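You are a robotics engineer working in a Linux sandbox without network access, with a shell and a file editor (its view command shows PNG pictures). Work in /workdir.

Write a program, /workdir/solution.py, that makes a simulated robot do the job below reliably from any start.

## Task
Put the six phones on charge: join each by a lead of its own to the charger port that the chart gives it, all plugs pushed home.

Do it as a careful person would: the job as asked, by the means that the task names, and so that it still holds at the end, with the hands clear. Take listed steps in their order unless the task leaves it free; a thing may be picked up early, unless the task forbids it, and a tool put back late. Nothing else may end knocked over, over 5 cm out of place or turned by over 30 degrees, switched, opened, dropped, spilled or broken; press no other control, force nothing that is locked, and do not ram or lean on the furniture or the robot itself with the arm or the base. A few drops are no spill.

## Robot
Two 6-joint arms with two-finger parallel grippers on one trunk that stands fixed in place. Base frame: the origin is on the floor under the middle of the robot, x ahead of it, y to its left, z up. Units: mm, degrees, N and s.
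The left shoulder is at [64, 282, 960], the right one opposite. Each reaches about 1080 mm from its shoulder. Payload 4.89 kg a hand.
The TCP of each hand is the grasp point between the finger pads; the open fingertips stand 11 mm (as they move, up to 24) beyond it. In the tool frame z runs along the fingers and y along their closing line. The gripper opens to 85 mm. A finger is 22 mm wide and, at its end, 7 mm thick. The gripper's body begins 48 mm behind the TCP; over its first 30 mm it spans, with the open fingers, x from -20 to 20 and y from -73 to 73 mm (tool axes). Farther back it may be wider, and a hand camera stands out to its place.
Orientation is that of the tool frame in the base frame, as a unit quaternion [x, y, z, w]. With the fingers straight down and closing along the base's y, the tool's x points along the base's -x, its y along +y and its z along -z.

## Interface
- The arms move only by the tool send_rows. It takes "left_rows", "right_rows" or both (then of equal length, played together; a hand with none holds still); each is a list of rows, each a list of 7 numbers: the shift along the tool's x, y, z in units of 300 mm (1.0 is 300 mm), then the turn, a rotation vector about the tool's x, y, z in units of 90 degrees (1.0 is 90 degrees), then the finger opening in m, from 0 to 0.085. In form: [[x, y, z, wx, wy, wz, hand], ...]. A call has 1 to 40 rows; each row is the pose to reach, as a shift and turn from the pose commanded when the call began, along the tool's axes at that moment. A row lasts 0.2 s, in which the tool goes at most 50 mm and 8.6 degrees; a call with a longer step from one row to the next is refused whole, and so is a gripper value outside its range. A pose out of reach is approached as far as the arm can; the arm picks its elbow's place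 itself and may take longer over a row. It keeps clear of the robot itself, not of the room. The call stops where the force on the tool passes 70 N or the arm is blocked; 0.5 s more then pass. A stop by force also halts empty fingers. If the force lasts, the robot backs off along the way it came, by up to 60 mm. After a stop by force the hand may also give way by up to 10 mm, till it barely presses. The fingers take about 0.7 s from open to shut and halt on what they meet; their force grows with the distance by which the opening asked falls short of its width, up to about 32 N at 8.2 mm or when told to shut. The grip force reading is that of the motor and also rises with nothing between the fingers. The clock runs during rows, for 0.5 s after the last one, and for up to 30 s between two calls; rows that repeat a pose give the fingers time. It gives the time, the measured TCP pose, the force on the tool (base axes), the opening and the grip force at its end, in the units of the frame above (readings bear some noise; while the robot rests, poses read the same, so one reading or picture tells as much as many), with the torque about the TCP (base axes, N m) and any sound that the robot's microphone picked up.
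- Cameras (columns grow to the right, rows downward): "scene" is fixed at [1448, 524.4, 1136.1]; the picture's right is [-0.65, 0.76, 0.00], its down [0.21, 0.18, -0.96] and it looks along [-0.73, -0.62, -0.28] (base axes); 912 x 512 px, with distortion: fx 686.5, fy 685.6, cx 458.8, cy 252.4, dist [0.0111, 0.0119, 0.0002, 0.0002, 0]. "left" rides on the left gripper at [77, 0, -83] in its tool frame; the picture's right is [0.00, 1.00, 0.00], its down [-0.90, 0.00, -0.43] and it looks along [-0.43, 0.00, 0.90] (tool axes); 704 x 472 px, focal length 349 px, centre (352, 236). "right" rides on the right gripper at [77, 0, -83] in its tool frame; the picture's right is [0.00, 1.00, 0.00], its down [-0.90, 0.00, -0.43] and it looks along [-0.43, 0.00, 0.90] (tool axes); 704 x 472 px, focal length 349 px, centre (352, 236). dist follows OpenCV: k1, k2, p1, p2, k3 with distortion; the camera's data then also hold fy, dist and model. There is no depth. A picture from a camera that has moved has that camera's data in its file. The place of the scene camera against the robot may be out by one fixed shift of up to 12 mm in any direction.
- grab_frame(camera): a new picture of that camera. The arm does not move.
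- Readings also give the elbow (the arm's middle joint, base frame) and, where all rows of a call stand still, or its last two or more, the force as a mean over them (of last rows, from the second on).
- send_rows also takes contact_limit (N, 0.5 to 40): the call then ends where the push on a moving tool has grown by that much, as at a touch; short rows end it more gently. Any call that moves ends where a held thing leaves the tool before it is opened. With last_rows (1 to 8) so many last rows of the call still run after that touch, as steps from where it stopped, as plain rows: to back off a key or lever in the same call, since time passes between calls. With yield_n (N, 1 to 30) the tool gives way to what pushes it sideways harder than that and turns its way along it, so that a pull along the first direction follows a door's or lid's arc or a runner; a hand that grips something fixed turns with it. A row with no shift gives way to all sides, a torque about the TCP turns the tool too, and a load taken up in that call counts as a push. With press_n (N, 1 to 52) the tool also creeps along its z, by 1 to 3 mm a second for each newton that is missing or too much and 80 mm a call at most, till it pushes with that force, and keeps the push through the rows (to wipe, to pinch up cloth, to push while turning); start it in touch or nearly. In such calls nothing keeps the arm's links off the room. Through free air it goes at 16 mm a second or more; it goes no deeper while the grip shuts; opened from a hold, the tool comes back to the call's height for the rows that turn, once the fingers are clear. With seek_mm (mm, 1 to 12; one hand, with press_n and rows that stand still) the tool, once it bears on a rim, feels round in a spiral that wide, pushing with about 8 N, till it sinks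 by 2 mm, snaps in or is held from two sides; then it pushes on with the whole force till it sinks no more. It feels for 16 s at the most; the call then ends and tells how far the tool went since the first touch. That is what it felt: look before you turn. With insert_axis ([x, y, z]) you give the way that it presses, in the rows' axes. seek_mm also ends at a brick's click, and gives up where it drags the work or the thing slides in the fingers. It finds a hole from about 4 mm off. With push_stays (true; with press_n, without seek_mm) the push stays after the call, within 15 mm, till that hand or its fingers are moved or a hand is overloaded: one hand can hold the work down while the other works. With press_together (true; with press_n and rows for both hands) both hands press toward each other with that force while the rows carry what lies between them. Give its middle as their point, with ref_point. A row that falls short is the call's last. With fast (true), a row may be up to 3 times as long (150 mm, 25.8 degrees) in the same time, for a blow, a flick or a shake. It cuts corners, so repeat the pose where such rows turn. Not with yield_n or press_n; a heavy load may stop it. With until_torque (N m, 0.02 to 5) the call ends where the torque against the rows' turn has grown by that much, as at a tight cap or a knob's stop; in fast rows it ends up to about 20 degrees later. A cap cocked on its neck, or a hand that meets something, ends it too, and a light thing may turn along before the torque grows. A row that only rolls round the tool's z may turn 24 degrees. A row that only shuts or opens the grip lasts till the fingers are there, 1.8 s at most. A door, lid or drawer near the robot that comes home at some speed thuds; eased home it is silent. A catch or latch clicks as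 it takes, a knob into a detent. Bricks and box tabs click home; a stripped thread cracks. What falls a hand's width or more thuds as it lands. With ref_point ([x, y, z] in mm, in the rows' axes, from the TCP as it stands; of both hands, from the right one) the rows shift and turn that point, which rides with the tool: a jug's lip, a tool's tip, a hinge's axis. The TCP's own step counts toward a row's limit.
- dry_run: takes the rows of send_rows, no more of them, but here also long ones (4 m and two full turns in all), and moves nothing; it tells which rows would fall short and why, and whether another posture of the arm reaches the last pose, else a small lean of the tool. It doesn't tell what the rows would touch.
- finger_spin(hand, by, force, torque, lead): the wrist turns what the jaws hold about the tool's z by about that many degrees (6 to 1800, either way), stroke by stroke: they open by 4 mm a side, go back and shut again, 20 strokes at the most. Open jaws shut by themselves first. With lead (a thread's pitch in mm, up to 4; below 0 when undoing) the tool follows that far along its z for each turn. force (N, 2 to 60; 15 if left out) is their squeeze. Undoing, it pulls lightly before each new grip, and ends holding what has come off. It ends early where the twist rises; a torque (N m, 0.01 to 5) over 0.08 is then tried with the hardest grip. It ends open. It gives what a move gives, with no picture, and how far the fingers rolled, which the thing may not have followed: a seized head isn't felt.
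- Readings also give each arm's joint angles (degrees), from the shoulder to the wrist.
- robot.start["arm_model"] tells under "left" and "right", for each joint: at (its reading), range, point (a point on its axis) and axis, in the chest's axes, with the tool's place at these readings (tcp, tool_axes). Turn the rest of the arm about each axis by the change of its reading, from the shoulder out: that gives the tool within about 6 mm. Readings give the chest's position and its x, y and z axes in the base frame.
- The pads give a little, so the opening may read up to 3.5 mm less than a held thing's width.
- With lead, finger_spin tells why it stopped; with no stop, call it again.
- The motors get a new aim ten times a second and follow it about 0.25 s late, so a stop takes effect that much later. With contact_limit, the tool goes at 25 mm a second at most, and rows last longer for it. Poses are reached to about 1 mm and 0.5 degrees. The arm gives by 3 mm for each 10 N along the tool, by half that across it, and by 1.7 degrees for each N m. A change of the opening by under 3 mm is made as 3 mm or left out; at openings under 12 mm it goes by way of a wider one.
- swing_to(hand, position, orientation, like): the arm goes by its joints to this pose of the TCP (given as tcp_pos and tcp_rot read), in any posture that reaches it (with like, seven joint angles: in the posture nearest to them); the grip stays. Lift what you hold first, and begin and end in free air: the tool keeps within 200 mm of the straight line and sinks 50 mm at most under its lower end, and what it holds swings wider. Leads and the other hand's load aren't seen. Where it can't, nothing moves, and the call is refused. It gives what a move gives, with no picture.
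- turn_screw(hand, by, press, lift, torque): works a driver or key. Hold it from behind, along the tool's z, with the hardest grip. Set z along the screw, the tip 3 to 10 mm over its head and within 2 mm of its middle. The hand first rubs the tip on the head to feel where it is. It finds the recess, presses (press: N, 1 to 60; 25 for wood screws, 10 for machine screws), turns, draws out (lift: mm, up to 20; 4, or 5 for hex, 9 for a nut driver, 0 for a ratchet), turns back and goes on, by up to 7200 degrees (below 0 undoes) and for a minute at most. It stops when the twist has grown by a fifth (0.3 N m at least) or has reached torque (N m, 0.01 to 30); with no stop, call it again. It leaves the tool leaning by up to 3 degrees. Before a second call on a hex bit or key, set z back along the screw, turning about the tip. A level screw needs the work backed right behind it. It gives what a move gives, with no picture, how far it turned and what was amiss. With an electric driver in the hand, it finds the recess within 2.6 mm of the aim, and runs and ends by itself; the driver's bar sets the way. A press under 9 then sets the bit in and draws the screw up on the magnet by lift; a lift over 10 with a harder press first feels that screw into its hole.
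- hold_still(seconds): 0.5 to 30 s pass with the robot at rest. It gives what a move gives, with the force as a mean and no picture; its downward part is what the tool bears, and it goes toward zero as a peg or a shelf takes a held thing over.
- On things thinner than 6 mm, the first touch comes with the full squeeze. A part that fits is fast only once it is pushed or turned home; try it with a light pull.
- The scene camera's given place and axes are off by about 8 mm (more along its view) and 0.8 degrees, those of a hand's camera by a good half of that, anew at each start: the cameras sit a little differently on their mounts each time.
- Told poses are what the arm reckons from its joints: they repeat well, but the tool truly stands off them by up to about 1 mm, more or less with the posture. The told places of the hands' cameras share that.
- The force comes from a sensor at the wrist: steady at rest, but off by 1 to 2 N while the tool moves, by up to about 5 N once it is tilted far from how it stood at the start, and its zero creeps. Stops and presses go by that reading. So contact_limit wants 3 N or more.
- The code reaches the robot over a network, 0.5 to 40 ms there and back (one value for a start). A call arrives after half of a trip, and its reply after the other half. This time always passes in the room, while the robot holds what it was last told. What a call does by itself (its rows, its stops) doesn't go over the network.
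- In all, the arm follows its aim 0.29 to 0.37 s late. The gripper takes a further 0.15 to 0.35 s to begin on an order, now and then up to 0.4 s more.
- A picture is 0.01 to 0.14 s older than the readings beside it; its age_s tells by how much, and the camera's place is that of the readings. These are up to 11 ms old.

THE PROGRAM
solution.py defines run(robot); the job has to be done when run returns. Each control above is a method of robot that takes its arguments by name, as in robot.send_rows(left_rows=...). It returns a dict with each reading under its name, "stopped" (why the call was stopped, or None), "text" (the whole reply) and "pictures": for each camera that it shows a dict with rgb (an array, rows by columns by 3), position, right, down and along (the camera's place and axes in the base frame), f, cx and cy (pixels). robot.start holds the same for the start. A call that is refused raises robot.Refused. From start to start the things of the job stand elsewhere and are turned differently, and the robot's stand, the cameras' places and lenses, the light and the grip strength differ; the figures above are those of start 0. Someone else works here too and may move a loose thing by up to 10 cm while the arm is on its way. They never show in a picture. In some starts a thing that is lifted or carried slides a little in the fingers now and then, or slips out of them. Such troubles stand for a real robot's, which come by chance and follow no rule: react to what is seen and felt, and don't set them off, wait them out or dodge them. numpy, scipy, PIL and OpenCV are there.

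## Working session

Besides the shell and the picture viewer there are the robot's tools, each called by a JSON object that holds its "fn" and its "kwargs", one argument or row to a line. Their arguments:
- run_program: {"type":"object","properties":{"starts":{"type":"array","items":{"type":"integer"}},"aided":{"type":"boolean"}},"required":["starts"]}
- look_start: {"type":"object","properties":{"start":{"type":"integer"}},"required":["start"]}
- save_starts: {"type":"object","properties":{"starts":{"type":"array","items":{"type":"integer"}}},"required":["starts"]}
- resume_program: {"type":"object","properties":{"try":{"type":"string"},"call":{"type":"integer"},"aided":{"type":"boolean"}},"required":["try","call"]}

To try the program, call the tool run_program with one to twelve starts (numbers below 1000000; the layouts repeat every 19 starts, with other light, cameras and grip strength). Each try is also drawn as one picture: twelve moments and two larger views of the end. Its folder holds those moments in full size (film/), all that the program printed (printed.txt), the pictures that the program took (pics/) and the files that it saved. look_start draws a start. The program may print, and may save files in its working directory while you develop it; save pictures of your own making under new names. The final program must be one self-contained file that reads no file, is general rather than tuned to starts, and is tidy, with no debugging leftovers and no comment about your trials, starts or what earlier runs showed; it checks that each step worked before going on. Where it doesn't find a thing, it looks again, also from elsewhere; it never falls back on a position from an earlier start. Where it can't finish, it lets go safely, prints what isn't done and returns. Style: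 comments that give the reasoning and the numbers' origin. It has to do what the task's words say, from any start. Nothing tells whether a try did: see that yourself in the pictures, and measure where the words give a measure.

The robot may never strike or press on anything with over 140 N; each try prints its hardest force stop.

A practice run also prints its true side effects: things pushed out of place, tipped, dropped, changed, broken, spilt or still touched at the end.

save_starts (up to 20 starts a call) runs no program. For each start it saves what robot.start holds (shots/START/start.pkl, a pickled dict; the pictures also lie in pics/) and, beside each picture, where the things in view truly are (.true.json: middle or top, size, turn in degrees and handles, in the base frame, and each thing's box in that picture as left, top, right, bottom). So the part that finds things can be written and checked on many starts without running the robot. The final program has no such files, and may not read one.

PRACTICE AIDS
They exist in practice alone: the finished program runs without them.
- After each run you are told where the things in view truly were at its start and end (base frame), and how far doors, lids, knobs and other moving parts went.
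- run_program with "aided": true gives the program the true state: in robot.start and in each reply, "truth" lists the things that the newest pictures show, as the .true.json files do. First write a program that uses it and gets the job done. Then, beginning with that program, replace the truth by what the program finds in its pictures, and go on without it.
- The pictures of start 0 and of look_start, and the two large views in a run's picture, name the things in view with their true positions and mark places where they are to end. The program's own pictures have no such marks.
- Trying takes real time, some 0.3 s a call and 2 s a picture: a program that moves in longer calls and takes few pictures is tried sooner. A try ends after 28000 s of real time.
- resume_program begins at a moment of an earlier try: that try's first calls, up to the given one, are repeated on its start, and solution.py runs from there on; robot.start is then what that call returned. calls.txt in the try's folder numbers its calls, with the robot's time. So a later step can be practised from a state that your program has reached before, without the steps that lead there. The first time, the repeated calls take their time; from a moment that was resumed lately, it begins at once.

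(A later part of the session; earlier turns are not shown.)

```bash
cd /workdir; cat src/10_base.py src/20_camera.py
```

```text
"""Put six phones on charge: each by a lead of its own, to the port that the chart names.

The right hand does the work.  It first looks at the station from several sides, works out from
those pictures how its camera really sits on its mount, and measures the table, the ports and the
phones' sockets.  Then it takes the leads one by one, wide plug first, and looks afresh before
every grasp and every insertion.  Units are mm, degrees and N; places are in the base frame.
"""
import contextlib
import functools
import itertools

import cv2
import numpy as np
from scipy.optimize import least_squares, linear_sum_assignment
from scipy.spatial.transform import Rotation
import sys, time, pickle  #D
np.set_printoptions(suppress=True, precision=1, linewidth=200)  #D
LOG = [None]  #D
def log(*a): print(*a, file=LOG[0])  #D

UP = np.array([0.0, 0.0, 1.0])

# The fingers, felt against the table: with a nearly shut grip their tips stand 24.8 mm beyond the
# TCP and are 22 mm wide and 5.8 mm thick.
FINGER_LENGTH, FINGER_WIDTH, FINGER_THICK = 24.8, 22.0, 5.8


class Trouble(Exception):
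    """A step did not work; the message says what was seen or felt."""


def direction(heading):
    """The level unit vector at this angle from the base's x."""
    return np.array([np.cos(np.radians(heading)), np.sin(np.radians(heading)), 0.0])


def wrapped(angle):
    return (angle + 180.0) % 360.0 - 180.0


def hand_frame(heading, pitch=0.0, roll=0.0):
    """Tool axes with the fingers down and the camera's side of the hand toward `heading`.

    Pitch tilts the fingers toward the heading, roll tilts them to the right of it.  At the
    working heading of about 90 degrees, a positive roll thus points them away from the robot.
    """
    ahead = direction(heading)
    upright = np.column_stack([ahead, np.cross(ahead, UP), -UP])
    return upright @ Rotation.from_euler('XY', [-roll, pitch], degrees=True).as_matrix()


class Hand:
    """One arm, moved through poses given in the base frame."""

    def __init__(self, robot, side):
        self.robot, self.side = robot, side
        self.read(robot.start)
        self.aim, self.aim_axes = self.pos, self.axes
        self.opening = min(self.gap, 85.0)
        chest = np.array(robot.start['chest position'])
        self.shoulder = chest + np.array(robot.start['arm_model'][side]['point'][0])
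        self.snaps = 0  # how many plugs were heard to go home
        self.pops = []  # where the hand was when plugs were heard to come out
        self.pressed = False  # whether the last call ended under load

    def read(self, reply):
        self.pos = np.array(reply[self.side + '_tcp_pos'], float)
        self.axes = Rotation.from_quat(reply[self.side + '_tcp_rot']).as_matrix()
        self.force = np.array(reply[self.side + '_force'], float)
        self.gap = float(reply[self.side + '_finger_gap'])

    def forearm(self, pos, axes):
        """Both ends of the right forearm at this pose of the tool, or None if it is out of reach.

        From the arm model: the wrist's last axis lies 242 mm behind the TCP, the arm's plane
        passes 133.8 mm beside it, and a 100 mm link leads on to the forearm.  Upper arm and
        forearm are 425 and 392 mm long; 7 mm are kept in hand, as a straight arm cannot push.
        The last joint cannot bring the hand's heading within 5 degrees of the arm's bearing.
        """
        wrist = pos - 242.0 * axes[:, 2] - self.shoulder
        bearing = np.arctan2(wrist[1], wrist[0]) - np.arcsin(133.8 / np.hypot(*wrist[:2]))
        outward = direction(np.degrees(bearing))
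        link = np.array([-axes[2, 2], axes[:, 2] @ outward])
        out, up = np.array([wrist @ outward, wrist[2]]) - 100.0 * link / np.linalg.norm(link)
        span = np.hypot(out, up)
        twist = np.degrees(np.arctan2(axes[1, 0], axes[0, 0]) - bearing) % 360
        if span > 810.0 or not 10 < twist < 350:
            return None
        rise = np.arctan2(up, out) + np.arccos((425 ** 2 + span ** 2 - 392 ** 2) / (850 * span))
        return (self.shoulder + 425 * (np.cos(rise) * outward + np.sin(rise) * UP),
                self.shoulder + out * outward + up * UP)

    def leaned(self, pos, axes):
        """These axes, leaning away from the robot by as much as it takes to reach `pos`."""
        choices = Rotation.from_euler('y', -np.arange(0, 51, 2)[:, None], degrees=True).as_matrix() @ axes
        return next((choice for choice in choices if self.forearm(pos, choice) is not None), axes)

    def send(self, rows, **options):
        """Play rows of (place, axes, opening); tell whether they ran to their end."""
        table = []
        for pos, axes, opening in rows:
            shift = self.aim_axes.T @ (pos - self.aim) / 300.0
            turn = Rotation.from_matrix(self.aim_axes.T @ axes).as_rotvec(degrees=True) / 90.0
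            table.append([*map(float, shift), *map(float, turn), float(opening) / 1000.0])
        try:
            reply = self.robot.send_rows(**{self.side + '_rows': table}, **options)
        except self.robot.Refused as refusal:
            raise Trouble('a move was refused: %s' % refusal)
        self.read(reply)
        heard = ' '.join(line for line in reply['text'].splitlines() if line.startswith('heard'))
        self.snaps += heard.count('snap')
        self.pops += [self.pos] * heard.count('pop')
        self.aim, self.aim_axes, self.opening = rows[-1]
        log('   ', self.side[0], len(rows), 'aim', self.aim, 'at', self.pos, 'F', self.force, 'gap', self.gap, 't', reply['clock'], (reply['stopped'] or '')[:70], [l for l in reply['text'].splitlines() if l.startswith('heard')] or '')  #D
        # Rows count from the commanded pose.  After a stop or a press that is only known from the
        # readings; otherwise it is nudged toward them, which evens out their 0.3 mm of scatter.
        lost, self.pressed = self.pressed, bool(reply['stopped']) or 'press_n' in options
        share = 1.0 if lost or self.pressed or np.linalg.norm(self.pos - self.aim) > 1 else 0.3
        error = Rotation.from_matrix(self.aim_axes.T @ self.axes).as_rotvec()
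        self.aim = self.aim + share * (self.pos - self.aim)
        self.aim_axes = self.aim_axes @ Rotation.from_rotvec(share * error).as_matrix()
        return not reply['stopped']

    def travel(self, *legs, **options):
        """Go through the legs, each made by `leg`; tell whether no stop cut that short."""
        rows, pos, axes, opening = [], self.aim, self.aim_axes, self.opening
        for to, to_axes, to_opening, step, dwell in legs:
            to = pos if to is None else np.asarray(to, float)
            opening = opening if to_opening is None else to_opening
            turn = Rotation.from_matrix(axes.T @ (axes if to_axes is None else to_axes)).as_rotvec()
            count = int(max(1, np.ceil(np.linalg.norm(to - pos) / step),
                            np.ceil(np.degrees(np.linalg.norm(turn)) / min(8.0, 2 * step))))
            for share in np.arange(1, count + 1) / count:
                rows.append((pos + share * (to - pos),
                             axes @ Rotation.from_rotvec(share * turn).as_matrix(), opening))
            rows += [rows[-1]] * dwell
            pos, axes = rows[-1][:2]
        return all(self.send(rows[first:first + 40], **options)
                   for first in range(0, len(rows), 40))

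    def move(self, *legs, turning=False):
        """Like travel, through free air, where the last pose must be reached."""
        goal = [leg_[0] for leg_ in legs if leg_[0] is not None]
        if legs[0][1] is not None and not turning:
            self.turn_toward(legs[0][1])
        if not self.travel(*legs) or (goal and np.linalg.norm(self.pos - goal[-1]) > 4):
            raise Trouble('the %s hand was held up at %s' % (self.side, self.pos.round()))

    def turn_toward(self, axes):
        """Turn on the spot, so that the short way to these axes does not pass the wrist's limit."""
        outward = self.pos - self.shoulder
        bearing = np.degrees(np.arctan2(outward[1], outward[0]) - np.arcsin(133.8 / np.hypot(*outward[:2])))
        now, then = ((np.degrees(np.arctan2(frame[1, 0], frame[0, 0])) - bearing) % 360
                     for frame in (self.axes, axes))
        if abs(then - now) > 150:
            self.move(leg(self.pos, self.leaned(self.pos, hand_frame(bearing + (now + then) / 2))), turning=True)

    def grip(self, opening):
        self.travel(leg(opening=opening))


def leg(pos=None, axes=None, opening=None, step=45.0, dwell=0):
    """A straight stretch: `step` mm (or twice as many degrees) a row, then `dwell` rows at rest,
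    since the arm lags its aim by about two rows and would cut the corner.  What is not given stays
    as it is."""
    return pos, axes, opening, step, dwell


# --------------------------------------------------------------------------------- the camera

class View:
    """One picture of the hand camera; `mount` is the shared correction of that camera's place."""

    def __init__(self, picture, mount):
        self.rgb = np.ascontiguousarray(picture['rgb'][..., :3])
        left, _, right = np.linalg.svd(np.column_stack(
            [picture['right'], picture['down'], picture['along']]))
        self.told_axes, self.told_pos = left @ right, np.array(picture['position'], float)
        self.focal = picture['f']
        # The told centre counts from the picture's corner, OpenCV from the first pixel's middle.
        self.centre = np.array([picture['cx'], picture['cy']]) - 0.5
        self.mount = mount

    @property
    def pos(self):
        return self.told_pos + self.told_axes @ self.mount[:3]

    @property
    def axes(self):
        return self.told_axes @ Rotation.from_rotvec(self.mount[3:]).as_matrix()

    def project(self, points):
        seen = (np.asarray(points, float) - self.pos) @ self.axes
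        return self.focal * seen[..., :2] / np.maximum(seen[..., 2:], 1e-3) + self.centre

    def rays(self, pixels):
        flat = (np.asarray(pixels, float) - self.centre) / self.focal
        rays = np.concatenate([flat, np.ones_like(flat[..., :1])], -1) @ self.axes.T
        return rays / np.linalg.norm(rays, axis=-1, keepdims=True)

    def clear_of_fingers(self):
        """Mask of the pixels that the fingers cover at no opening (they begin at row 275)."""
        mask = np.full(self.rgb.shape[:2], 255, np.uint8)
        outline = [[0, 385], [120, 350], [180, 270], [524, 270], [584, 350], [704, 385],
                   [704, 472], [0, 472]]
        return cv2.fillPoly(mask, [np.array(outline)], 0)

    def clear_of_open_fingers(self):
        mask = self.clear_of_fingers()
        mask[:, 255:450] = 255
        return mask

    def sample(self, points, image=None):
        """The picture (or a map made from it) as it shows on this grid of places."""
        image = self.rgb.astype(np.float32) if image is None else image
        return cv2.remap(image, self.project(points).astype(np.float32), None, cv2.INTER_LINEAR)


def grid(origin, across, along, columns, rows):
    """Places origin + column * across + row * along, as an array of rows by columns by 3."""
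    return (np.asarray(origin, float) + np.asarray(columns)[None, :, None] * across
            + np.asarray(rows)[:, None, None] * along)


def tints(rgb):
    """Log brightness, blueness and greenness.  Shade changes only the first of them."""
    red, green, blue = np.moveaxis(np.log(np.asarray(rgb, np.float32) + 6.0), -1, 0)
    return np.stack([(red + green + blue) / 3, blue - red, green - (red + blue) / 2], -1)


def calibrate(views, mount):
    """Correct `mount` in place, and return the places of the features that it was fitted to.

    The camera sits several mm off its told place, but a plug must meet its port within 1 mm.
    Two sight lines to the same feature must cross; with the hand turned differently between the
    pictures, that is true for only one shift and turn of the camera on its mount.
    """
    sift = cv2.SIFT_create(1500, 3, 0.012, 10, 1.6, True)
    features = [sift.detectAndCompute(cv2.cvtColor(view.rgb, cv2.COLOR_RGB2GRAY),
                                      view.clear_of_open_fingers()) for view in views]
    pairs = []
    for a, b in itertools.combinations(range(len(views)), 2):
        (points_a, marks_a), (points_b, marks_b) = features[a], features[b]
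        if min(len(points_a), len(points_b)) >= 2:
            pairs += [[a, *points_a[best.queryIdx].pt, b, *points_b[best.trainIdx].pt]
                      for best, second in cv2.BFMatcher().knnMatch(marks_a, marks_b, k=2)
                      if best.distance < 0.78 * second.distance]
    pairs = np.array(pairs).reshape(-1, 6)

    def sight_lines(sightings):
        origins, rays = np.empty((len(sightings), 3)), np.empty((len(sightings), 3))
        for index, view in enumerate(views):
            own = sightings[:, 0] == index
            origins[own], rays[own] = view.pos, view.rays(sightings[own, 1:])
        return origins, rays

    def misses(trial, chosen):
        """By how many pixels each pair of sight lines fails to cross."""
        mount[:] = trial
        (from_a, ray_a), (from_b, ray_b) = sight_lines(chosen[:, :3]), sight_lines(chosen[:, 3:])
        across_a, across_b = np.cross(from_b - from_a, ray_a), np.cross(from_b - from_a, ray_b)
        spread = np.sqrt((across_a ** 2 + across_b ** 2).sum(1)) + 1e-9
        return views[0].focal * (across_a * ray_b).sum(1) / spread

    # 8 mm and 1 degree on the mount can make 20 pixels; false matches drop out as the fit closes in.
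    for limit in (20.0, 6.0, 2.5, 1.2):
        kept = pairs[abs(misses(mount.copy(), pairs)) < limit]
        if len(kept) < 60:
            raise Trouble('the pictures share too few features to calibrate the camera')
        mount[:] = least_squares(misses, mount.copy(), args=(kept,), loss='cauchy',
                                 f_scale=limit / 4, x_scale=[1, 1, 1, 0.003, 0.003, 0.003]).x
    log('calibration', len(pairs), len(kept), mount[:3], np.degrees(mount[3:]) * 10, 'median px %.2f' % np.median(abs(misses(mount.copy(), kept))))  #D
    (from_a, ray_a), (from_b, ray_b) = sight_lines(kept[:, :3]), sight_lines(kept[:, 3:])
    normal = np.cross(ray_a, ray_b)
    square = (normal ** 2).sum(1)
    depth = (np.cross(from_b - from_a, ray_b) * normal).sum(1) / (square + 1e-12)
    # Sight lines less than 15 degrees apart tell little of the depth.
    return (from_a + depth[:, None] * ray_a)[square > np.sin(np.radians(15)) ** 2]
```

```bash
cd /workdir; cat src/30_station.py src/35_chart.py
```

```text
# -------------------------------------------------------------------------------- the station

# The furniture, measured with the calibrated camera.  Heights count from the table top, and
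# "ahead" from the line of the phones' front ends toward the leads.
PHONE_PITCH, PHONE_WIDTH, PHONE_LENGTH, PHONE_TOP = 78.0, 66.5, 146.0, 75.0
SOCKET_SIZE, SOCKET_HEIGHT = (9.6, 3.8), 70.0
PORT_PITCH, PORT_SIZE, PORT_HEIGHT = 48.0, (13.4, 5.6), 27.0
CHARGER_AHEAD, CHARGER_LENGTH, CHARGER_TOP = 48.0, 298.0, 44.0
AXIS_DROP = 0.9  # a seated plug bears no load this far under the middle of the dark opening
USUAL_TABLE = 740.0  # a work table's height: for the first rough look, until it is measured


def wood_tint(tint):
    """The commonest tint among these pixels: that of the table, which fills most of them."""
    tint = tint.reshape(-1, 3)
    wood = np.median(tint, 0)
    for reach in (0.3, 0.15, 0.1):
        near = np.hypot(*(tint[:, 1:] - wood[1:]).T) < reach
        wood = np.median(tint[near], 0) if near.any() else wood
    return wood


def find_rack(view, table):
    """Middle of the phones' front line and the heading in which their sockets face, or None.

    Seen from above, the rack is a comb: six bars that are not wood, with wood between them.
    """
    step = 2.0
    below = np.append(view.pos[:2], table + PHONE_TOP)
    columns, rows = np.arange(-400, 400, step), np.arange(-400, 160, step)
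    comb = np.zeros((int(PHONE_LENGTH / step) + 7, int(6 * PHONE_PITCH / step) + 1), np.float32)
    across = (np.arange(comb.shape[1]) * step) % PHONE_PITCH - PHONE_PITCH / 2
    bars = abs(across) < PHONE_WIDTH / 2
    comb[3:-4, bars] = 1
    comb = np.where(comb > 0, 1 / comb.sum(), -1 / (comb == 0).sum()).astype(np.float32)
    best = (0.25, None)  # a rack in plain view scores over 0.5
    wood = None
    for heading in np.arange(70.0, 110.5, 1.0):
        places = grid(below, direction(heading - 90), direction(heading), columns, rows)
        seen = view.sample(places, view.clear_of_open_fingers()) > 250
        tint = tints(view.sample(places))
        wood = wood_tint(tint[seen]) if wood is None else wood
        foreign = np.clip(np.hypot(*np.moveaxis(tint[..., 1:] - wood[1:], -1, 0)) / 0.3, 0, 1)
        scores = cv2.matchTemplate(np.where(seen, foreign, 0.5).astype(np.float32), comb,
                                   cv2.TM_CCORR)
        _, score, _, (column, row) = cv2.minMaxLoc(scores)
        if score > best[0]:
            best = (score, (places[row + comb.shape[0] - 4, column + comb.shape[1] // 2], heading))
    log('rack', best)  #D
    return best[1]


def find_hole(views, guess, heading, size, reach):
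    """Middle of the dark opening of this size on an upright face near `guess`, and its contrast.

    Each picture is laid onto trial faces.  Only on the true one do they all show, at the same
    place, a box that is darker than each of its four borders.  `reach` bounds the search across,
    ahead and up.
    """
    step, border = 0.25, 1.5
    across, ahead = direction(heading - 90), direction(heading)
    width, height, rim = (int(round(length / step)) | 1 for length in (*size, border))
    aside, above = (width + rim) // 2, (height + rim) // 2
    pad_x, pad_z = aside + rim, above + rim
    columns = np.arange(-int(reach[0] / step) - pad_x, int(reach[0] / step) + pad_x + 1) * step
    rows = np.arange(-int(reach[2] / step) - pad_z, int(reach[2] / step) + pad_z + 1) * step
    maps = [np.log(view.rgb.max(2).astype(np.float32) + 4) for view in views]
    best = (guess, 0.0)
    for depth in np.arange(-reach[1], reach[1] + step, step):
        places = grid(guess + depth * ahead, across, UP, columns, rows)
        total = 0
        for view, brightness in zip(views, maps):
            face = view.sample(places, brightness)
            box, upright, level = (cv2.blur(face, shape) for shape in
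                                   ((width, height), (rim, height), (width, rim)))
            borders = np.array([np.roll(upright, aside, 1), np.roll(upright, -aside, 1),
                                np.roll(level, above, 0), np.roll(level, -above, 0)])
            total = total + (borders.mean(0) + borders.min(0)) / 2 - box
        total = total[pad_z:-pad_z, pad_x:-pad_x] / len(views)
        _, contrast, _, (column, row) = cv2.minMaxLoc(total)
        if contrast > best[1]:
            best = (places[row + pad_z, column + pad_x], contrast)
    return best


def good_views(views, point, heading):
    """Those of the views that show an opening here from near by and from its front."""
    chosen = []
    for view in views:
        sight = view.pos - point
        column, row = view.project(point).round().astype(int)
        rows, columns = view.rgb.shape[:2]
        if (np.linalg.norm(sight) < 290 and sight @ direction(heading) > 0.4 * np.linalg.norm(sight)
                and 25 < column < columns - 25 and 15 < row < rows - 15
                and view.clear_of_open_fingers()[row + 5, column]):
            chosen.append(view)
    return chosen


class Station:
    """Charger and rack.  The origin is on the table, under the middle of the charger's face."""

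    def __init__(self, origin, heading):
        self.origin, self.heading = np.asarray(origin, float), heading
        self.across, self.ahead = direction(heading - 90), direction(heading)
        self.cast = 1.0  # red over blue of a white thing in this camera's pictures

    @property
    def table(self):
        return self.origin[2]

    def at(self, across, ahead, height=0.0):
        return self.origin + across * self.across + ahead * self.ahead + height * UP

    def local(self, points):
        return (np.asarray(points) - self.origin) @ np.column_stack([self.across, self.ahead, UP])

    def holds(self, points, margin=0.0):
        """Which of the points lie within `margin` of the charger, or of the rack with its phones.
        The shelf stands out 5 mm from under the phones, and 13 mm beside them."""
        across, ahead, height = np.moveaxis(self.local(points), -1, 0)
        return (((abs(across) < CHARGER_LENGTH / 2 + margin) & (ahead < margin)
                 & (height < CHARGER_TOP + margin))
                | ((abs(across) < 3 * PHONE_PITCH + 7 + margin) & (ahead < 5 - CHARGER_AHEAD + margin)
                   & (height < PHONE_TOP + margin)))

    def hides(self, eye, places):
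        """Which of these places on the table the furniture hides from that eye."""
        rise = (eye - places) / (eye[2] - places[..., 2:])
        return np.any([self.holds(places + height * rise, 2.0) for height in (0, 20, 39, 55, 71)], 0)



# ---------------------------------------------------------------------------------- the chart

class Chart:
    """The board behind the rack, as the plane that most of the features there lie in."""

    SWATCH, ROW_PITCHES = (66.0, 28.0), (36.0, 48.0)  # its fields as measured, some 42 mm apart
    MARGINS = (236.0, 76.0)  # from the middle of the first field to the near edge and to the top

    def __init__(self, features, station):
        across, ahead, height = station.local(features).T
        behind = -ahead - CHARGER_AHEAD - PHONE_LENGTH
        points = features[(abs(across) < 400) & (behind > 15) & (behind < 400) & (height > PHONE_TOP)]
        if len(points) < 15:
            raise Trouble('no chart is seen behind the rack')
        trios = points[np.random.default_rng(0).integers(len(points), size=(400, 3))]
        normals = np.cross(trios[:, 1] - trios[:, 0], trios[:, 2] - trios[:, 0])
        normals /= np.linalg.norm(normals, axis=1, keepdims=True) + 1e-9
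        fitting = abs(((points - trios[:, :1]) * normals[:, None]).sum(2)) < 3.0
        facing = abs(normals @ station.ahead) > 0.7
        points = points[fitting[np.argmax(fitting.sum(1) * facing)]]
        self.middle = points.mean(0)
        normal = np.linalg.svd(points - self.middle, full_matrices=False)[2][2]
        self.normal = normal * np.sign(normal @ station.ahead)
        self.across = np.cross(self.normal, UP) / np.linalg.norm(np.cross(self.normal, UP))
        self.down = np.cross(self.normal, self.across)
        self.corner = None  # at the top of the edge next to the robot; found by `read`
        log('chart', len(points), self.middle, self.normal * 100, points.min(0), points.max(0))  #D

    def clears(self, elbow, wrist):
        """Whether a forearm keeps off the board.  Its tube is 76 mm thick, and the housing of the
        wrist's first joint stands out by up to 70 mm; 10 mm are added for errors."""
        beyond = np.linspace(elbow, wrist, 40) - self.corner
        outside = np.maximum(-beyond @ np.column_stack([self.across, self.down]), 0)
        apart = np.hypot(np.maximum(beyond @ self.normal, 0), np.linalg.norm(outside, axis=1))
        return apart.min() > 48 and apart[-1] > 80

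    def read(self, view, phones):
        """For each row from the top the phone whose colour it shows, and the paper's colour.

        `phones` holds the phones' colours.  None is returned unless this picture shows six even
        fields, one under the other, of which each is clearly like one of the phones.
        """
        step = 2.0
        span = np.arange(-300, 300, step)
        places = grid(self.middle, self.across, self.down, span, span)
        rgb = view.sample(places)
        seen = view.sample(places, view.clear_of_open_fingers()) > 250
        near = rgb[seen & (np.linalg.norm(places - self.middle, axis=2) < 80)]
        if len(near) < 200:
            return None
        paper = np.median(near[near.min(1) > np.median(near.min(1))], 0)
        hue = (tints(rgb) - tints(paper))[..., 1:]
        coloured = (np.clip(np.linalg.norm(hue, axis=2) / 0.3, 0, 1) * seen).astype(np.float32)
        width, height = (int(length / step) for length in self.SWATCH)
        columns = []
        for pitch in np.arange(*self.ROW_PITCHES):
            tops = 3 + (np.arange(6) * pitch / step).round().astype(int)
            comb = np.zeros((tops[-1] + height + 3, width + 8), np.float32)
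            for top in tops:
                comb[top:top + height, 4:-4] = 1
            comb = np.where(comb > 0, 1 / comb.sum(), -1 / (comb == 0).sum()).astype(np.float32)
            scores = cv2.matchTemplate(coloured, comb, cv2.TM_CCORR)
            peaks = np.argwhere((scores == cv2.dilate(scores, np.ones((15, 15)))) & (scores > 0.3))
            columns += [(scores[row, column], [
                np.s_[row + top + 3:row + top + height - 3, column + 9:column + width - 1]
                for top in tops]) for row, column in peaks]
        phone_hues = (tints(phones) - tints(paper))[:, 1:]
        bright = rgb.max(2)
        for _, boxes in sorted(columns, key=lambda column: -column[0]):
            if all(seen[box].mean() > 0.9 and bright[box].std() < 0.15 * bright[box].mean()
                   for box in boxes):
                hues = np.array([np.median(hue[box], (0, 1)) for box in boxes])
                unlike = np.linalg.norm(hues[:, None] - phone_hues[None], axis=2)
                order = unlike.argmin(1)
                log('chart rows', _, (boxes[5][0].start - boxes[0][0].start) * 0.4, order, unlike[range(6), order] * 10, np.sort(unlike, 1)[:, 1] * 10, paper)  #D
                if len(set(order)) == 6:
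                    self.corner = (places[boxes[0]].mean((0, 1)) - self.MARGINS[0] * self.across
                                   - self.MARGINS[1] * self.down)
                    return order, paper
        return None


def phone_colours(view, station):
    """The colours of the phones' backs, from the robot's side of the rack outward."""
    return np.array([np.median(view.sample(grid(
        station.at((slot - 2.5) * PHONE_PITCH, -CHARGER_AHEAD, PHONE_TOP), station.across,
        -station.ahead, np.arange(-20, 21, 2), np.arange(15, 70, 2))), (0, 1)) for slot in range(6)])


def first_port_is_nearest(view, station):
    """Whether the numbers on the charger's top rise away from the robot.  Half way up, a 1 is
    only a stem, with less than half the ink of a 6."""
    inks = []
    for slot in (0, 5):
        label = view.sample(grid(station.at((slot - 2.5) * PORT_PITCH, 0, CHARGER_TOP), station.across,
                                 -station.ahead, np.arange(-16, 16, 0.5), np.arange(11, 20, 0.5)))
        inks.append((label.mean(2) < 0.6 * np.percentile(label.mean(2), 80)).mean())
    log('inks', np.array(inks) * 100)  #D
    return inks[0] < inks[1]
```

View /workdir/runs/038_start218/film.png

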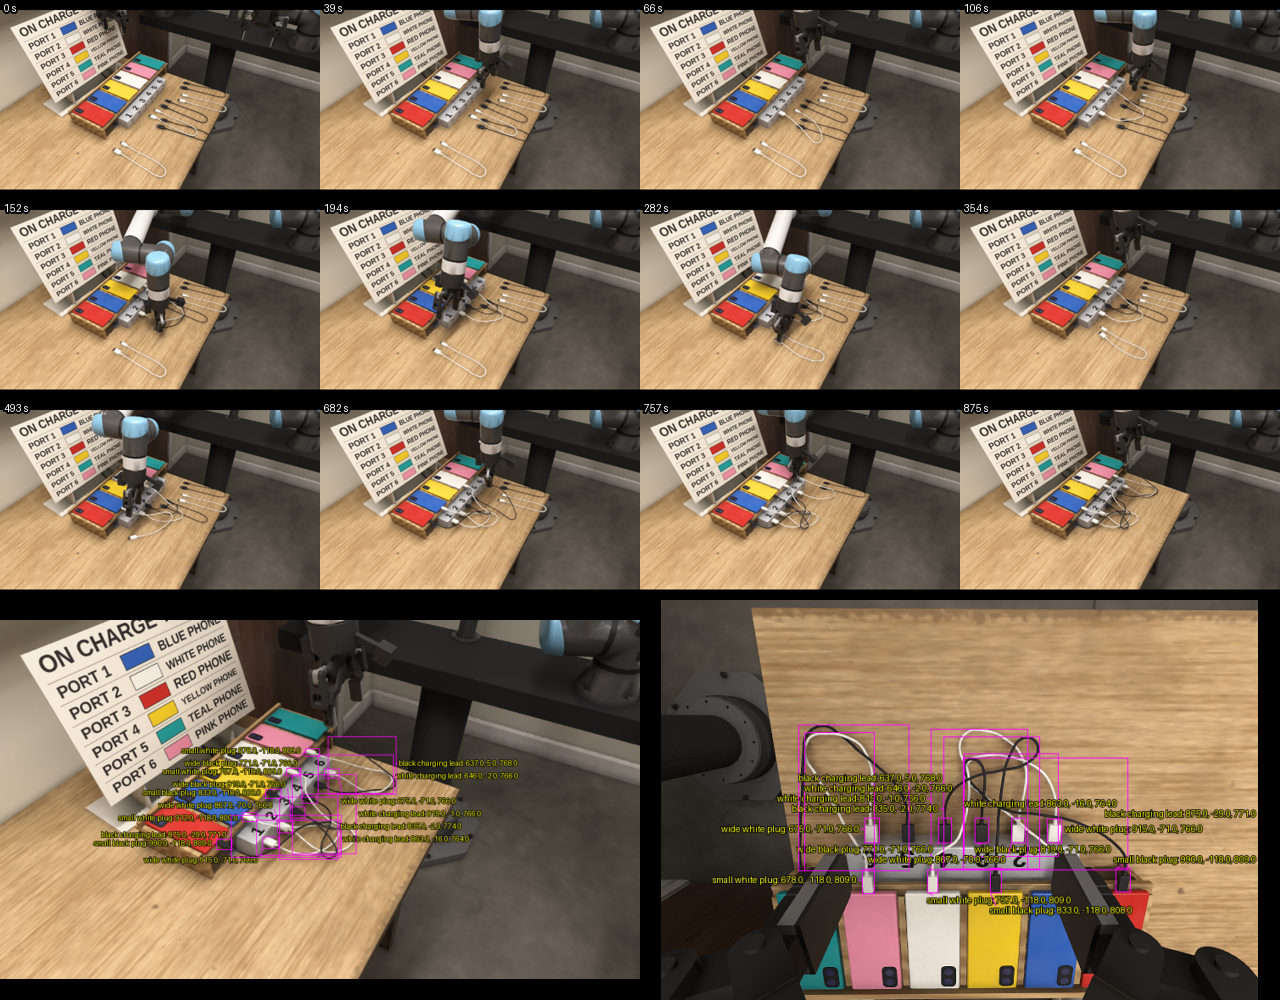

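```bash
cd /workdir; cat src/40_plugs.py
```

```text
# ---------------------------------------------------------------------------------- the leads

class Kind:
    """The shape of a plug, measured in close pictures; the widths agree with the grip's reading."""

    def __init__(self, name, width, height, length, tip_width, tip_length):
        self.name, self.width, self.height, self.length = name, width, height, length
        self.tip_width, self.tip_length = tip_width, tip_length


WIDE, SMALL = Kind('wide', 16.0, 8.0, 24.0, 12.0, 9.0), Kind('small', 12.0, 7.0, 22.0, 8.3, 6.5)
SLEEVE_LENGTH, SLEEVE_WIDTH, CABLE_WIDTH, CABLE_LENGTH = 10.0, 5.5, 3.6, 355.0


class Plug:
    """Where a plug lies.  `front` is the middle of its body's front face, where the metal tip
    begins; `heading` points from there back to its cable, and that end is raised by `tilt`."""

    def __init__(self, kind, front, heading, white, score, tilt=0.0):
        self.kind, self.front, self.heading, self.tilt = kind, front, heading % 360, tilt
        self.white, self.score = white, score
        self.measured = False  # whether its height and tilt are known for sure
        self.axis = np.cos(np.radians(tilt)) * direction(heading) + np.sin(np.radians(tilt)) * UP

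    def at(self, back):
        return self.front + back * self.axis

    @property
    def middle(self):
        return self.at(self.kind.length / 2)

    @property
    def cable_end(self):
        return self.at(self.kind.length + SLEEVE_LENGTH)

    def spine(self):
        """Points along its axis from the tip to the sleeve's end, and its half width at each."""
        kind = self.kind
        backs = np.arange(-kind.tip_length, kind.length + SLEEVE_LENGTH + 1, 3.0)
        widths = np.select([backs < 0, backs < kind.length + 1], [kind.tip_width, kind.width],
                           SLEEVE_WIDTH)
        return self.at(backs[:, None]), widths / 2

    def moved(self, shift, turn=0.0, tilt=0.0, kind=None):
        """The same plug shifted, turned about its middle and given this tilt."""
        plug = Plug(kind or self.kind, self.front, self.heading + turn, self.white, self.score, tilt)
        plug.front = self.middle + shift - plug.kind.length / 2 * plug.axis
        return plug
    def __repr__(self): return '%s%s(%.0f,%.0f,%.0f q%.2f%s)' % (self.kind.name[0], 'bw'[int(self.white)], *self.middle[:2], self.heading, self.score, ' z%.1f t%.1f' % (self.middle[2], self.tilt) if self.tilt or abs(self.middle[2] - 744) > 2 else '')  #D


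@functools.lru_cache(2000)
def outline(kind, step, slant=(0.0, 0.0)):
    """A filter that answers 1 to this plug's outline, and the row of its body's front face.

    Rows run from the tip back along the cable.  The first layer weighs what has the plug's own
    colour, the second what has the other.  Seen from aside, a plug shows its flanks too and looks
    wider and longer by its height times `slant` (less a little for its rounded edges).
    """
    fine = 0.25
    across, back = np.meshgrid(np.arange(-16, 16 + fine, fine), np.arange(-16, 46 + fine, fine))
    wider, longer = 0.4 * kind.height * np.array(slant)
    shape = ((abs(across) < kind.width / 2 + wider) & (back > -longer)
             & (back < kind.length + longer))
    shape |= ((abs(across) < kind.tip_width / 2 + wider / 2) & (back > -kind.tip_length - longer / 2)
              & (back < 1))
    shape |= (abs(across) < SLEEVE_WIDTH / 2) & (back > 1) & (back < kind.length + SLEEVE_LENGTH)
    shape |= (abs(across) < CABLE_WIDTH / 2) & (back > 1)
    inward = cv2.distanceTransform(shape.astype(np.uint8), cv2.DIST_L2, 3) * fine
    outward = cv2.distanceTransform((~shape).astype(np.uint8), cv2.DIST_L2, 3) * fine
    # The outline tells most, so the body's core counts for less; the cable soon bends away.
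    fade = np.clip((kind.length + 19 - back) / 9, 0, 1)
    inside = shape * np.where(inward < 2.5, 1.0, 0.5) * fade
    outside = (~shape & (outward < 3.0)) * fade
    own = inside / inside.sum() - outside / outside.sum()
    # The other colour may lie over the plug or beside it, and the metal tip may show either.
    other = own * np.where(shape, np.where(back < 0, 1.0, 0.6), 0.3)
    every = int(round(step / fine))
    weights = cv2.blur(np.dstack([own, other]).astype(np.float32), (every | 1, every | 1))
    return weights[::every, ::every] * every ** 2, int(round(16 / step))


def distinct(plugs):
    """The surest of these sightings, without those that overlap a surer one."""
    kept = []
    for plug in sorted(plugs, key=lambda plug: -plug.score):
        spine = np.array([plug.at(back) for back in (0, 11, 22)])
        if plug.score > 0.35 and all(np.linalg.norm(spine - other.at(back), axis=1).min() > 9
                                     for other in kept for back in (-4, 4, 12, 20, 28)):
            kept.append(plug)
    return kept


class Tabletop:
    """What one picture shows of the table in front of the station, as maps at 0.5 mm a cell."""

    STEP = 0.5

    def __init__(self, view, station):
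        self.view, self.eye, self.station = view, view.pos, station
        self.height = station.table + 4.0  # half way up a plug
        self.origin = station.at(-330, -30, 4.0)
        places = grid(self.origin, station.across, station.ahead, np.arange(0, 720, self.STEP),
                      np.arange(0, 350, self.STEP))
        rgb = view.sample(places)
        self.seen = ((view.sample(places, view.clear_of_open_fingers()) > 250)
                     & ~station.hides(view.pos, places[::4, ::4]).repeat(4, 0).repeat(4, 1))
        # White, black and metal all lack the wood's yellow, so the share of it that is missing
        # in a cell tells how much of the cell is covered, however blurred the picture is.
        yellow = rgb[..., 0] - rgb[..., 2] * station.cast
        bright = rgb.mean(2) + 1
        tint = tints(rgb[::4, ::4])
        wood = wood_tint(tint[self.seen[::4, ::4]])
        bare = (np.hypot(*np.moveaxis(tint[..., 1:] - wood[1:], -1, 0)) < 0.12) & self.seen[::4, ::4]
        bare = cv2.erode(bare.astype(np.uint8), np.ones((3, 3), np.uint8)).astype(np.float32)

        def of_bare_wood(values):
            """The values as the wood close by has them, in whatever shade lies there."""
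            blurred = [cv2.GaussianBlur(layer, (0, 0), 3) + 0.01 * cv2.GaussianBlur(layer, (0, 0), 15)
                       for layer in (values[::4, ::4] * bare, bare)]
            usual = np.median(values[::4, ::4][bare > 0]) if bare.any() else 1.0
            return cv2.resize((blurred[0] + 1e-5 * usual) / (blurred[1] + 1e-5), values.shape[::-1])

        self.cover = np.clip(1.25 * (0.9 - yellow / np.maximum(of_bare_wood(yellow), 3)), 0, 1)
        self.cover[~self.seen] = 0.4
        # In log brightness, black plugs lie 0.55 or more under the wood's and white ones above it.
        whiteness = np.clip((np.log(bright / of_bare_wood(bright)) + 0.35) / 0.45, 0, 1)
        whiteness[~self.seen] = 0.5
        self.colours = self.cover[..., None] * np.dstack([1 - whiteness, whiteness])
        # The table's top is the hull of the wood; the dark floor beyond it is no plug.
        self.on_table = np.zeros(self.seen.shape, np.uint8)
        solid = cv2.findNonZero(cv2.erode(bare, np.ones((3, 3), np.uint8)).astype(np.uint8))
        if solid is not None:
            cv2.fillConvexPoly(self.on_table, cv2.convexHull(solid) * 4, 1)
            self.on_table = cv2.dilate(self.on_table, np.ones((17, 17), np.uint8))

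    def cells(self, points):
        offset = np.asarray(points) - self.origin
        return np.stack([offset @ self.station.across, offset @ self.station.ahead], -1) / self.STEP

    def read(self, layer, points):
        """A map's values at a grid of places."""
        return cv2.remap(layer.astype(np.float32, copy=False), self.cells(points).astype(np.float32),
                         None, cv2.INTER_LINEAR, borderMode=cv2.BORDER_REPLICATE)

    def as_seen(self, points):
        """Where things that are not on the table appear in the maps."""
        sight = points - self.eye
        return self.eye + sight * (self.height - self.eye[2]) / sight[..., 2:]

    def without(self, plugs):
        """The map of colours without these plugs; a cable of the other colour on them stays."""
        layers = [self.colours[..., white] * self.seen for white in (0, 1)]
        for plug in plugs:
            side = direction(plug.heading - 90)
            for point, girth in zip(*plug.spine()):
                corners = [point + across * (girth + 1.5) * side + along * 3 * plug.axis + up * girth / 2 * UP
                           for across, along, up in itertools.product((-1, 1), repeat=3)]
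                cells = cv2.convexHull(self.cells(self.as_seen(np.array(corners))).round().astype(np.int32))
                metal = (point - plug.front) @ plug.axis < 0
                for layer in layers if metal else [layers[int(plug.white)]]:
                    cv2.fillConvexPoly(layer, cells, 0)
        return np.dstack(layers)

    def fit(self, rough, turns):
        """The best fit within 7 mm and these turns of a roughly known plug, at its height."""
        kind, sight, fits = rough.kind, rough.middle - self.eye, []
        weights, front_row = outline(kind, self.STEP, tuple(
            round(abs(sight @ direction(rough.heading + turn) / sight[2]), 1) for turn in (-90, 0)))
        weights = weights[..., ::-1].copy() if rough.white else weights
        columns = (np.arange(weights.shape[1] + 28) - weights.shape[1] // 2 - 14) * self.STEP
        rows = (np.arange(weights.shape[0] + 28) - front_row - 14) * self.STEP
        for turn in turns:
            trial = rough.moved(0, turn, rough.tilt)
            places = grid(trial.front, direction(trial.heading - 90), trial.axis, columns, rows)
            scores = cv2.matchTemplate(self.read(self.colours, self.as_seen(places)), weights,
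                                       cv2.TM_CCORR)
            _, score, _, (column, row) = cv2.minMaxLoc(scores)
            fits.append((score, *places[row + front_row, column + weights.shape[1] // 2], turn))
        # The mean over the fits that are nearly as good as the best is finer than their steps.
        fits = np.array(fits)
        score = fits[:, 0].max()
        *front, turn = np.average(fits[:, 1:], 0, np.maximum(fits[:, 0] - score + 0.015, 0))
        plug = Plug(kind, np.array(front), rough.heading + turn, rough.white, score, rough.tilt)
        body = grid(plug.front, direction(plug.heading - 90), plug.axis, np.arange(-5, 6), np.arange(kind.length))
        black, white = self.read(self.colours, self.as_seen(body)).mean((0, 1))
        plug.score -= 0.3 * ((white > black) != plug.white)
        return plug

    def plug_near(self, rough, kinds):
        rough = max((self.fit(rough.moved(0, 0, rough.tilt, kind), range(-12, 13, 6))
                     for kind in kinds), key=lambda plug: plug.score)
        return self.fit(rough, range(-5, 6))

    def plugs(self):
        """All that looks like a loose plug, the surest first."""
        colours = cv2.resize(self.colours, None, fx=0.5, fy=0.5, interpolation=cv2.INTER_AREA)
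        weights, front_row = outline(Kind('either', 14.5, 7.5, 23.0, 10.0, 8.0), 1.0)
        middle = np.array([weights.shape[1] // 2, front_row + 11.5])
        headings, answers = np.arange(0, 360, 15), []
        for heading in headings:
            turn = cv2.getRotationMatrix2D(middle, float(self.station.heading - heading), 1.0)
            turn[:, 2] += 36 - middle
            answers.append(cv2.filter2D(colours, -1, cv2.warpAffine(weights[..., 0], turn, (73, 73))))
        found = []
        for white in (0, 1):
            mixed = [answer[..., white] + 0.4 * answer[..., 1 - white] for answer in answers]
            best, which = np.max(mixed, 0), np.argmax(mixed, 0)
            best[~(self.seen & (self.on_table > 0))[::2, ::2]] = 0
            peaks = np.argwhere((best == cv2.dilate(best, np.ones((9, 9), np.uint8))) & (best > 0.25))
            for row, column in sorted(peaks, key=lambda peak: -best[tuple(peak)])[:20]:
                middle = self.origin + column * self.station.across + row * self.station.ahead
                if all(np.linalg.norm(middle - plug.middle) > 11 or plug.score < 0.6 for plug in found):
                    rough = Plug(WIDE, middle, headings[which[row, column]], bool(white), 0.0)
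                    rough.front = middle - WIDE.length / 2 * rough.axis
                    found += [self.plug_near(rough.moved(0, flip), (WIDE, SMALL)) for flip in (0, 180)]
        return distinct(found)

    def links(self, start, heading, white, plugs):
        """For each plug, how well a cable of this colour is seen to run to it from `start`.

        Many paths are grown at once, 4 mm a step, and those are kept that stay on such a cable
        and bend least.  The answer is near 1 for an unbroken cable and 0 where no path arrives.
        """
        cable = cv2.GaussianBlur(0.4 * self.cover + 0.6 * self.colours[..., int(white)], (0, 0), 1.2)
        cable[~self.seen | (self.on_table == 0)] = 0.55  # a cable may or may not be there
        turns = np.array([0, -5, 5, -11, 11, -19, 19, -28, 28])  # at most a radius of 8 mm
        ends = np.array([plug.cable_end for plug in plugs]).reshape(-1, 3)
        arrivals = np.array([plug.heading + 180 for plug in plugs])
        places = start + np.array([-2, 0, 2])[:, None] * direction(heading - 90)
        headings, bends, costs = np.full(3, float(heading)), np.zeros(3), np.zeros(3)
        best = np.zeros(len(plugs))
        for count in range(1, int(1.25 * CABLE_LENGTH / 4)):
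            costs = (costs[:, None] + (turns / 45) ** 2 + ((turns - bends[:, None]) / 30) ** 2).ravel()
            bends, headings = np.tile(turns, len(bends)), (headings[:, None] + turns).ravel()
            angles = np.radians(headings)
            places = places.repeat(len(turns), 0) + 4 * np.column_stack(
                [np.cos(angles), np.sin(angles), 0 * angles])
            costs += 1 - self.read(cable, places[None])[0]
            order = np.argsort(costs)
            states = np.column_stack([places[order, :2] / 2, headings[order] / 10]).round()
            kept = order[np.sort(np.unique(states @ [1e6, 1e3, 1], return_index=True)[1])[:600]]
            places, headings, bends, costs = places[kept], headings[kept], bends[kept], costs[kept]
            if count > 0.8 * CABLE_LENGTH / 4:
                there = ((np.linalg.norm(places[:, None, :2] - ends[:, :2], axis=2) < 5)
                         & (abs(wrapped(headings[:, None] - arrivals)) < 35))
                best = np.maximum(best, (there * (1 - costs[:, None] / count)).max(0))
        return best


class Overlay(Tabletop):
    """What pictures from several sides have in common, as if seen from far above.

    Cables and plugs in the air appear at another place in each picture, and so drop out, while a
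    plug that lies on the table under them stays whole.
    """

    def __init__(self, tops):
        vars(self).update(vars(tops[0]))
        seen = np.array([top.seen for top in tops])
        self.eye, self.seen = self.origin + 1e6 * UP, seen.any(0)
        self.cover = np.where(seen == self.seen, [top.cover for top in tops], 1).min(0)
        # The colour is that which most of the pictures show there.
        colours = sum(top.colours * top.seen[..., None] for top in tops) + np.float32(1e-6)
        self.colours = colours * (self.cover / colours.sum(2))[..., None]
        self.on_table = np.max([top.on_table for top in tops], 0)


def in_space(rough, top, slanted):
    """A plug's true height and tilt, from its fits to a picture from above and one from aside.

    To each eye, the plug's axis lies in one plane with its fit; the two planes cross in it.
    """
    plug, other = (tabletop.plug_near(rough, [rough.kind]) for tabletop in (top, slanted))
    eye, other_eye = top.eye, slanted.eye
    normal, other_normal = np.cross(plug.front - eye, plug.axis), np.cross(other.front - other_eye, other.axis)
    axis = np.cross(normal, other_normal)
    axis *= np.sign(axis @ plug.axis) / np.linalg.norm(axis)
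    sight = plug.front - eye
    front = eye + sight * ((other_eye - eye) @ other_normal) / (sight @ other_normal)
    score = (plug.score + other.score) / 2
    return Plug(plug.kind, front, np.degrees(np.arctan2(axis[1], axis[0])), rough.white, score,
                np.clip(np.degrees(np.arcsin(axis[2])), -50, 50))


def locate(rough, eye, top, slanted):
    """Measure a plug that was seen from `eye` in two close pictures.

    It may hang on a cable, and so be anywhere along that line of sight; low is likelier.
    """
    table, found = top.station.table, []
    for height in range(4, 60, 9):
        along = (eye - rough.middle) * (table + height - rough.middle[2]) / (eye - rough.middle)[2]
        found.append(in_space(rough.moved(along), top, slanted))
        if found[-1].score > 0.62 and abs(found[-1].middle[2] - table - height) < 7:
            break
    plug = in_space(max(found, key=lambda plug: plug.score - abs(plug.middle[2] - table) / 500), top, slanted)
    # Against plugs known to lie flat, the method reads 2 degrees of tilt too little and 1.5 mm of
    # height too much, and scatters by as much again.  Within that, a plug lies flat on the table.
    tilt = plug.tilt + 2 if abs(plug.tilt + 2) > 4 else 0.0
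    resting = plug.kind.height / 2 + plug.kind.length / 2 * np.sin(np.radians(abs(tilt)))
    free = plug.middle[2] - table - resting
    return plug.moved(-(free if free < 5 else 1.5) * UP, 0, tilt)


def as_seated(plug, views):
    """How a plug that is to sit in a hole really stands; its score is the sharpness of its flanks.

    Averaged along the plug, the flanks of body and sleeve are sharpest at the true turn, whatever
    lies behind them.  A tilt shows as a turn to those views that see the plug from aside.
    """
    kind = plug.kind
    columns, shifts = np.arange(-14, 14.1, 0.25), np.arange(-2.5, 2.6, 0.25)
    parts = ((kind.width, kind.height, np.arange(2, kind.length - 1)),
             (SLEEVE_WIDTH - 0.5, 0, kind.length + np.arange(2, SLEEVE_LENGTH - 1)))
    maps = [np.ascontiguousarray(tints(view.rgb)[..., :2]) for view in views]
    trials = []
    for turn, tilt in itertools.product(range(-12, 13), range(-12, 13, 3)):
        trial = Plug(kind, plug.front, plug.heading + turn, plug.white, 0.0, tilt)
        across = direction(trial.heading - 90)
        for view, tint in zip(views, maps):
            sight, sharpness = trial.middle - view.pos, 0
            for width, height, rows in parts:
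                flank = width / 2 + 0.4 * height * abs(sight @ across / sight[2])
                profile = view.sample(grid(trial.front, across, trial.axis, columns, rows), tint).mean(0)
                edges = np.linalg.norm(profile[6:] - profile[:-6], axis=1)
                left, right = (np.interp(shifts + side * flank, columns[3:-3], edges) for side in (-1, 1))
                sharpness += np.sqrt(left * right) / len(parts)
            trial.score += sharpness.max() / len(views)
        trials.append(trial)
    # Where the views cannot tell, the plug is taken to be level.
    return max(trials, key=lambda trial: trial.score * (1 - abs(trial.tilt) / 300))
```

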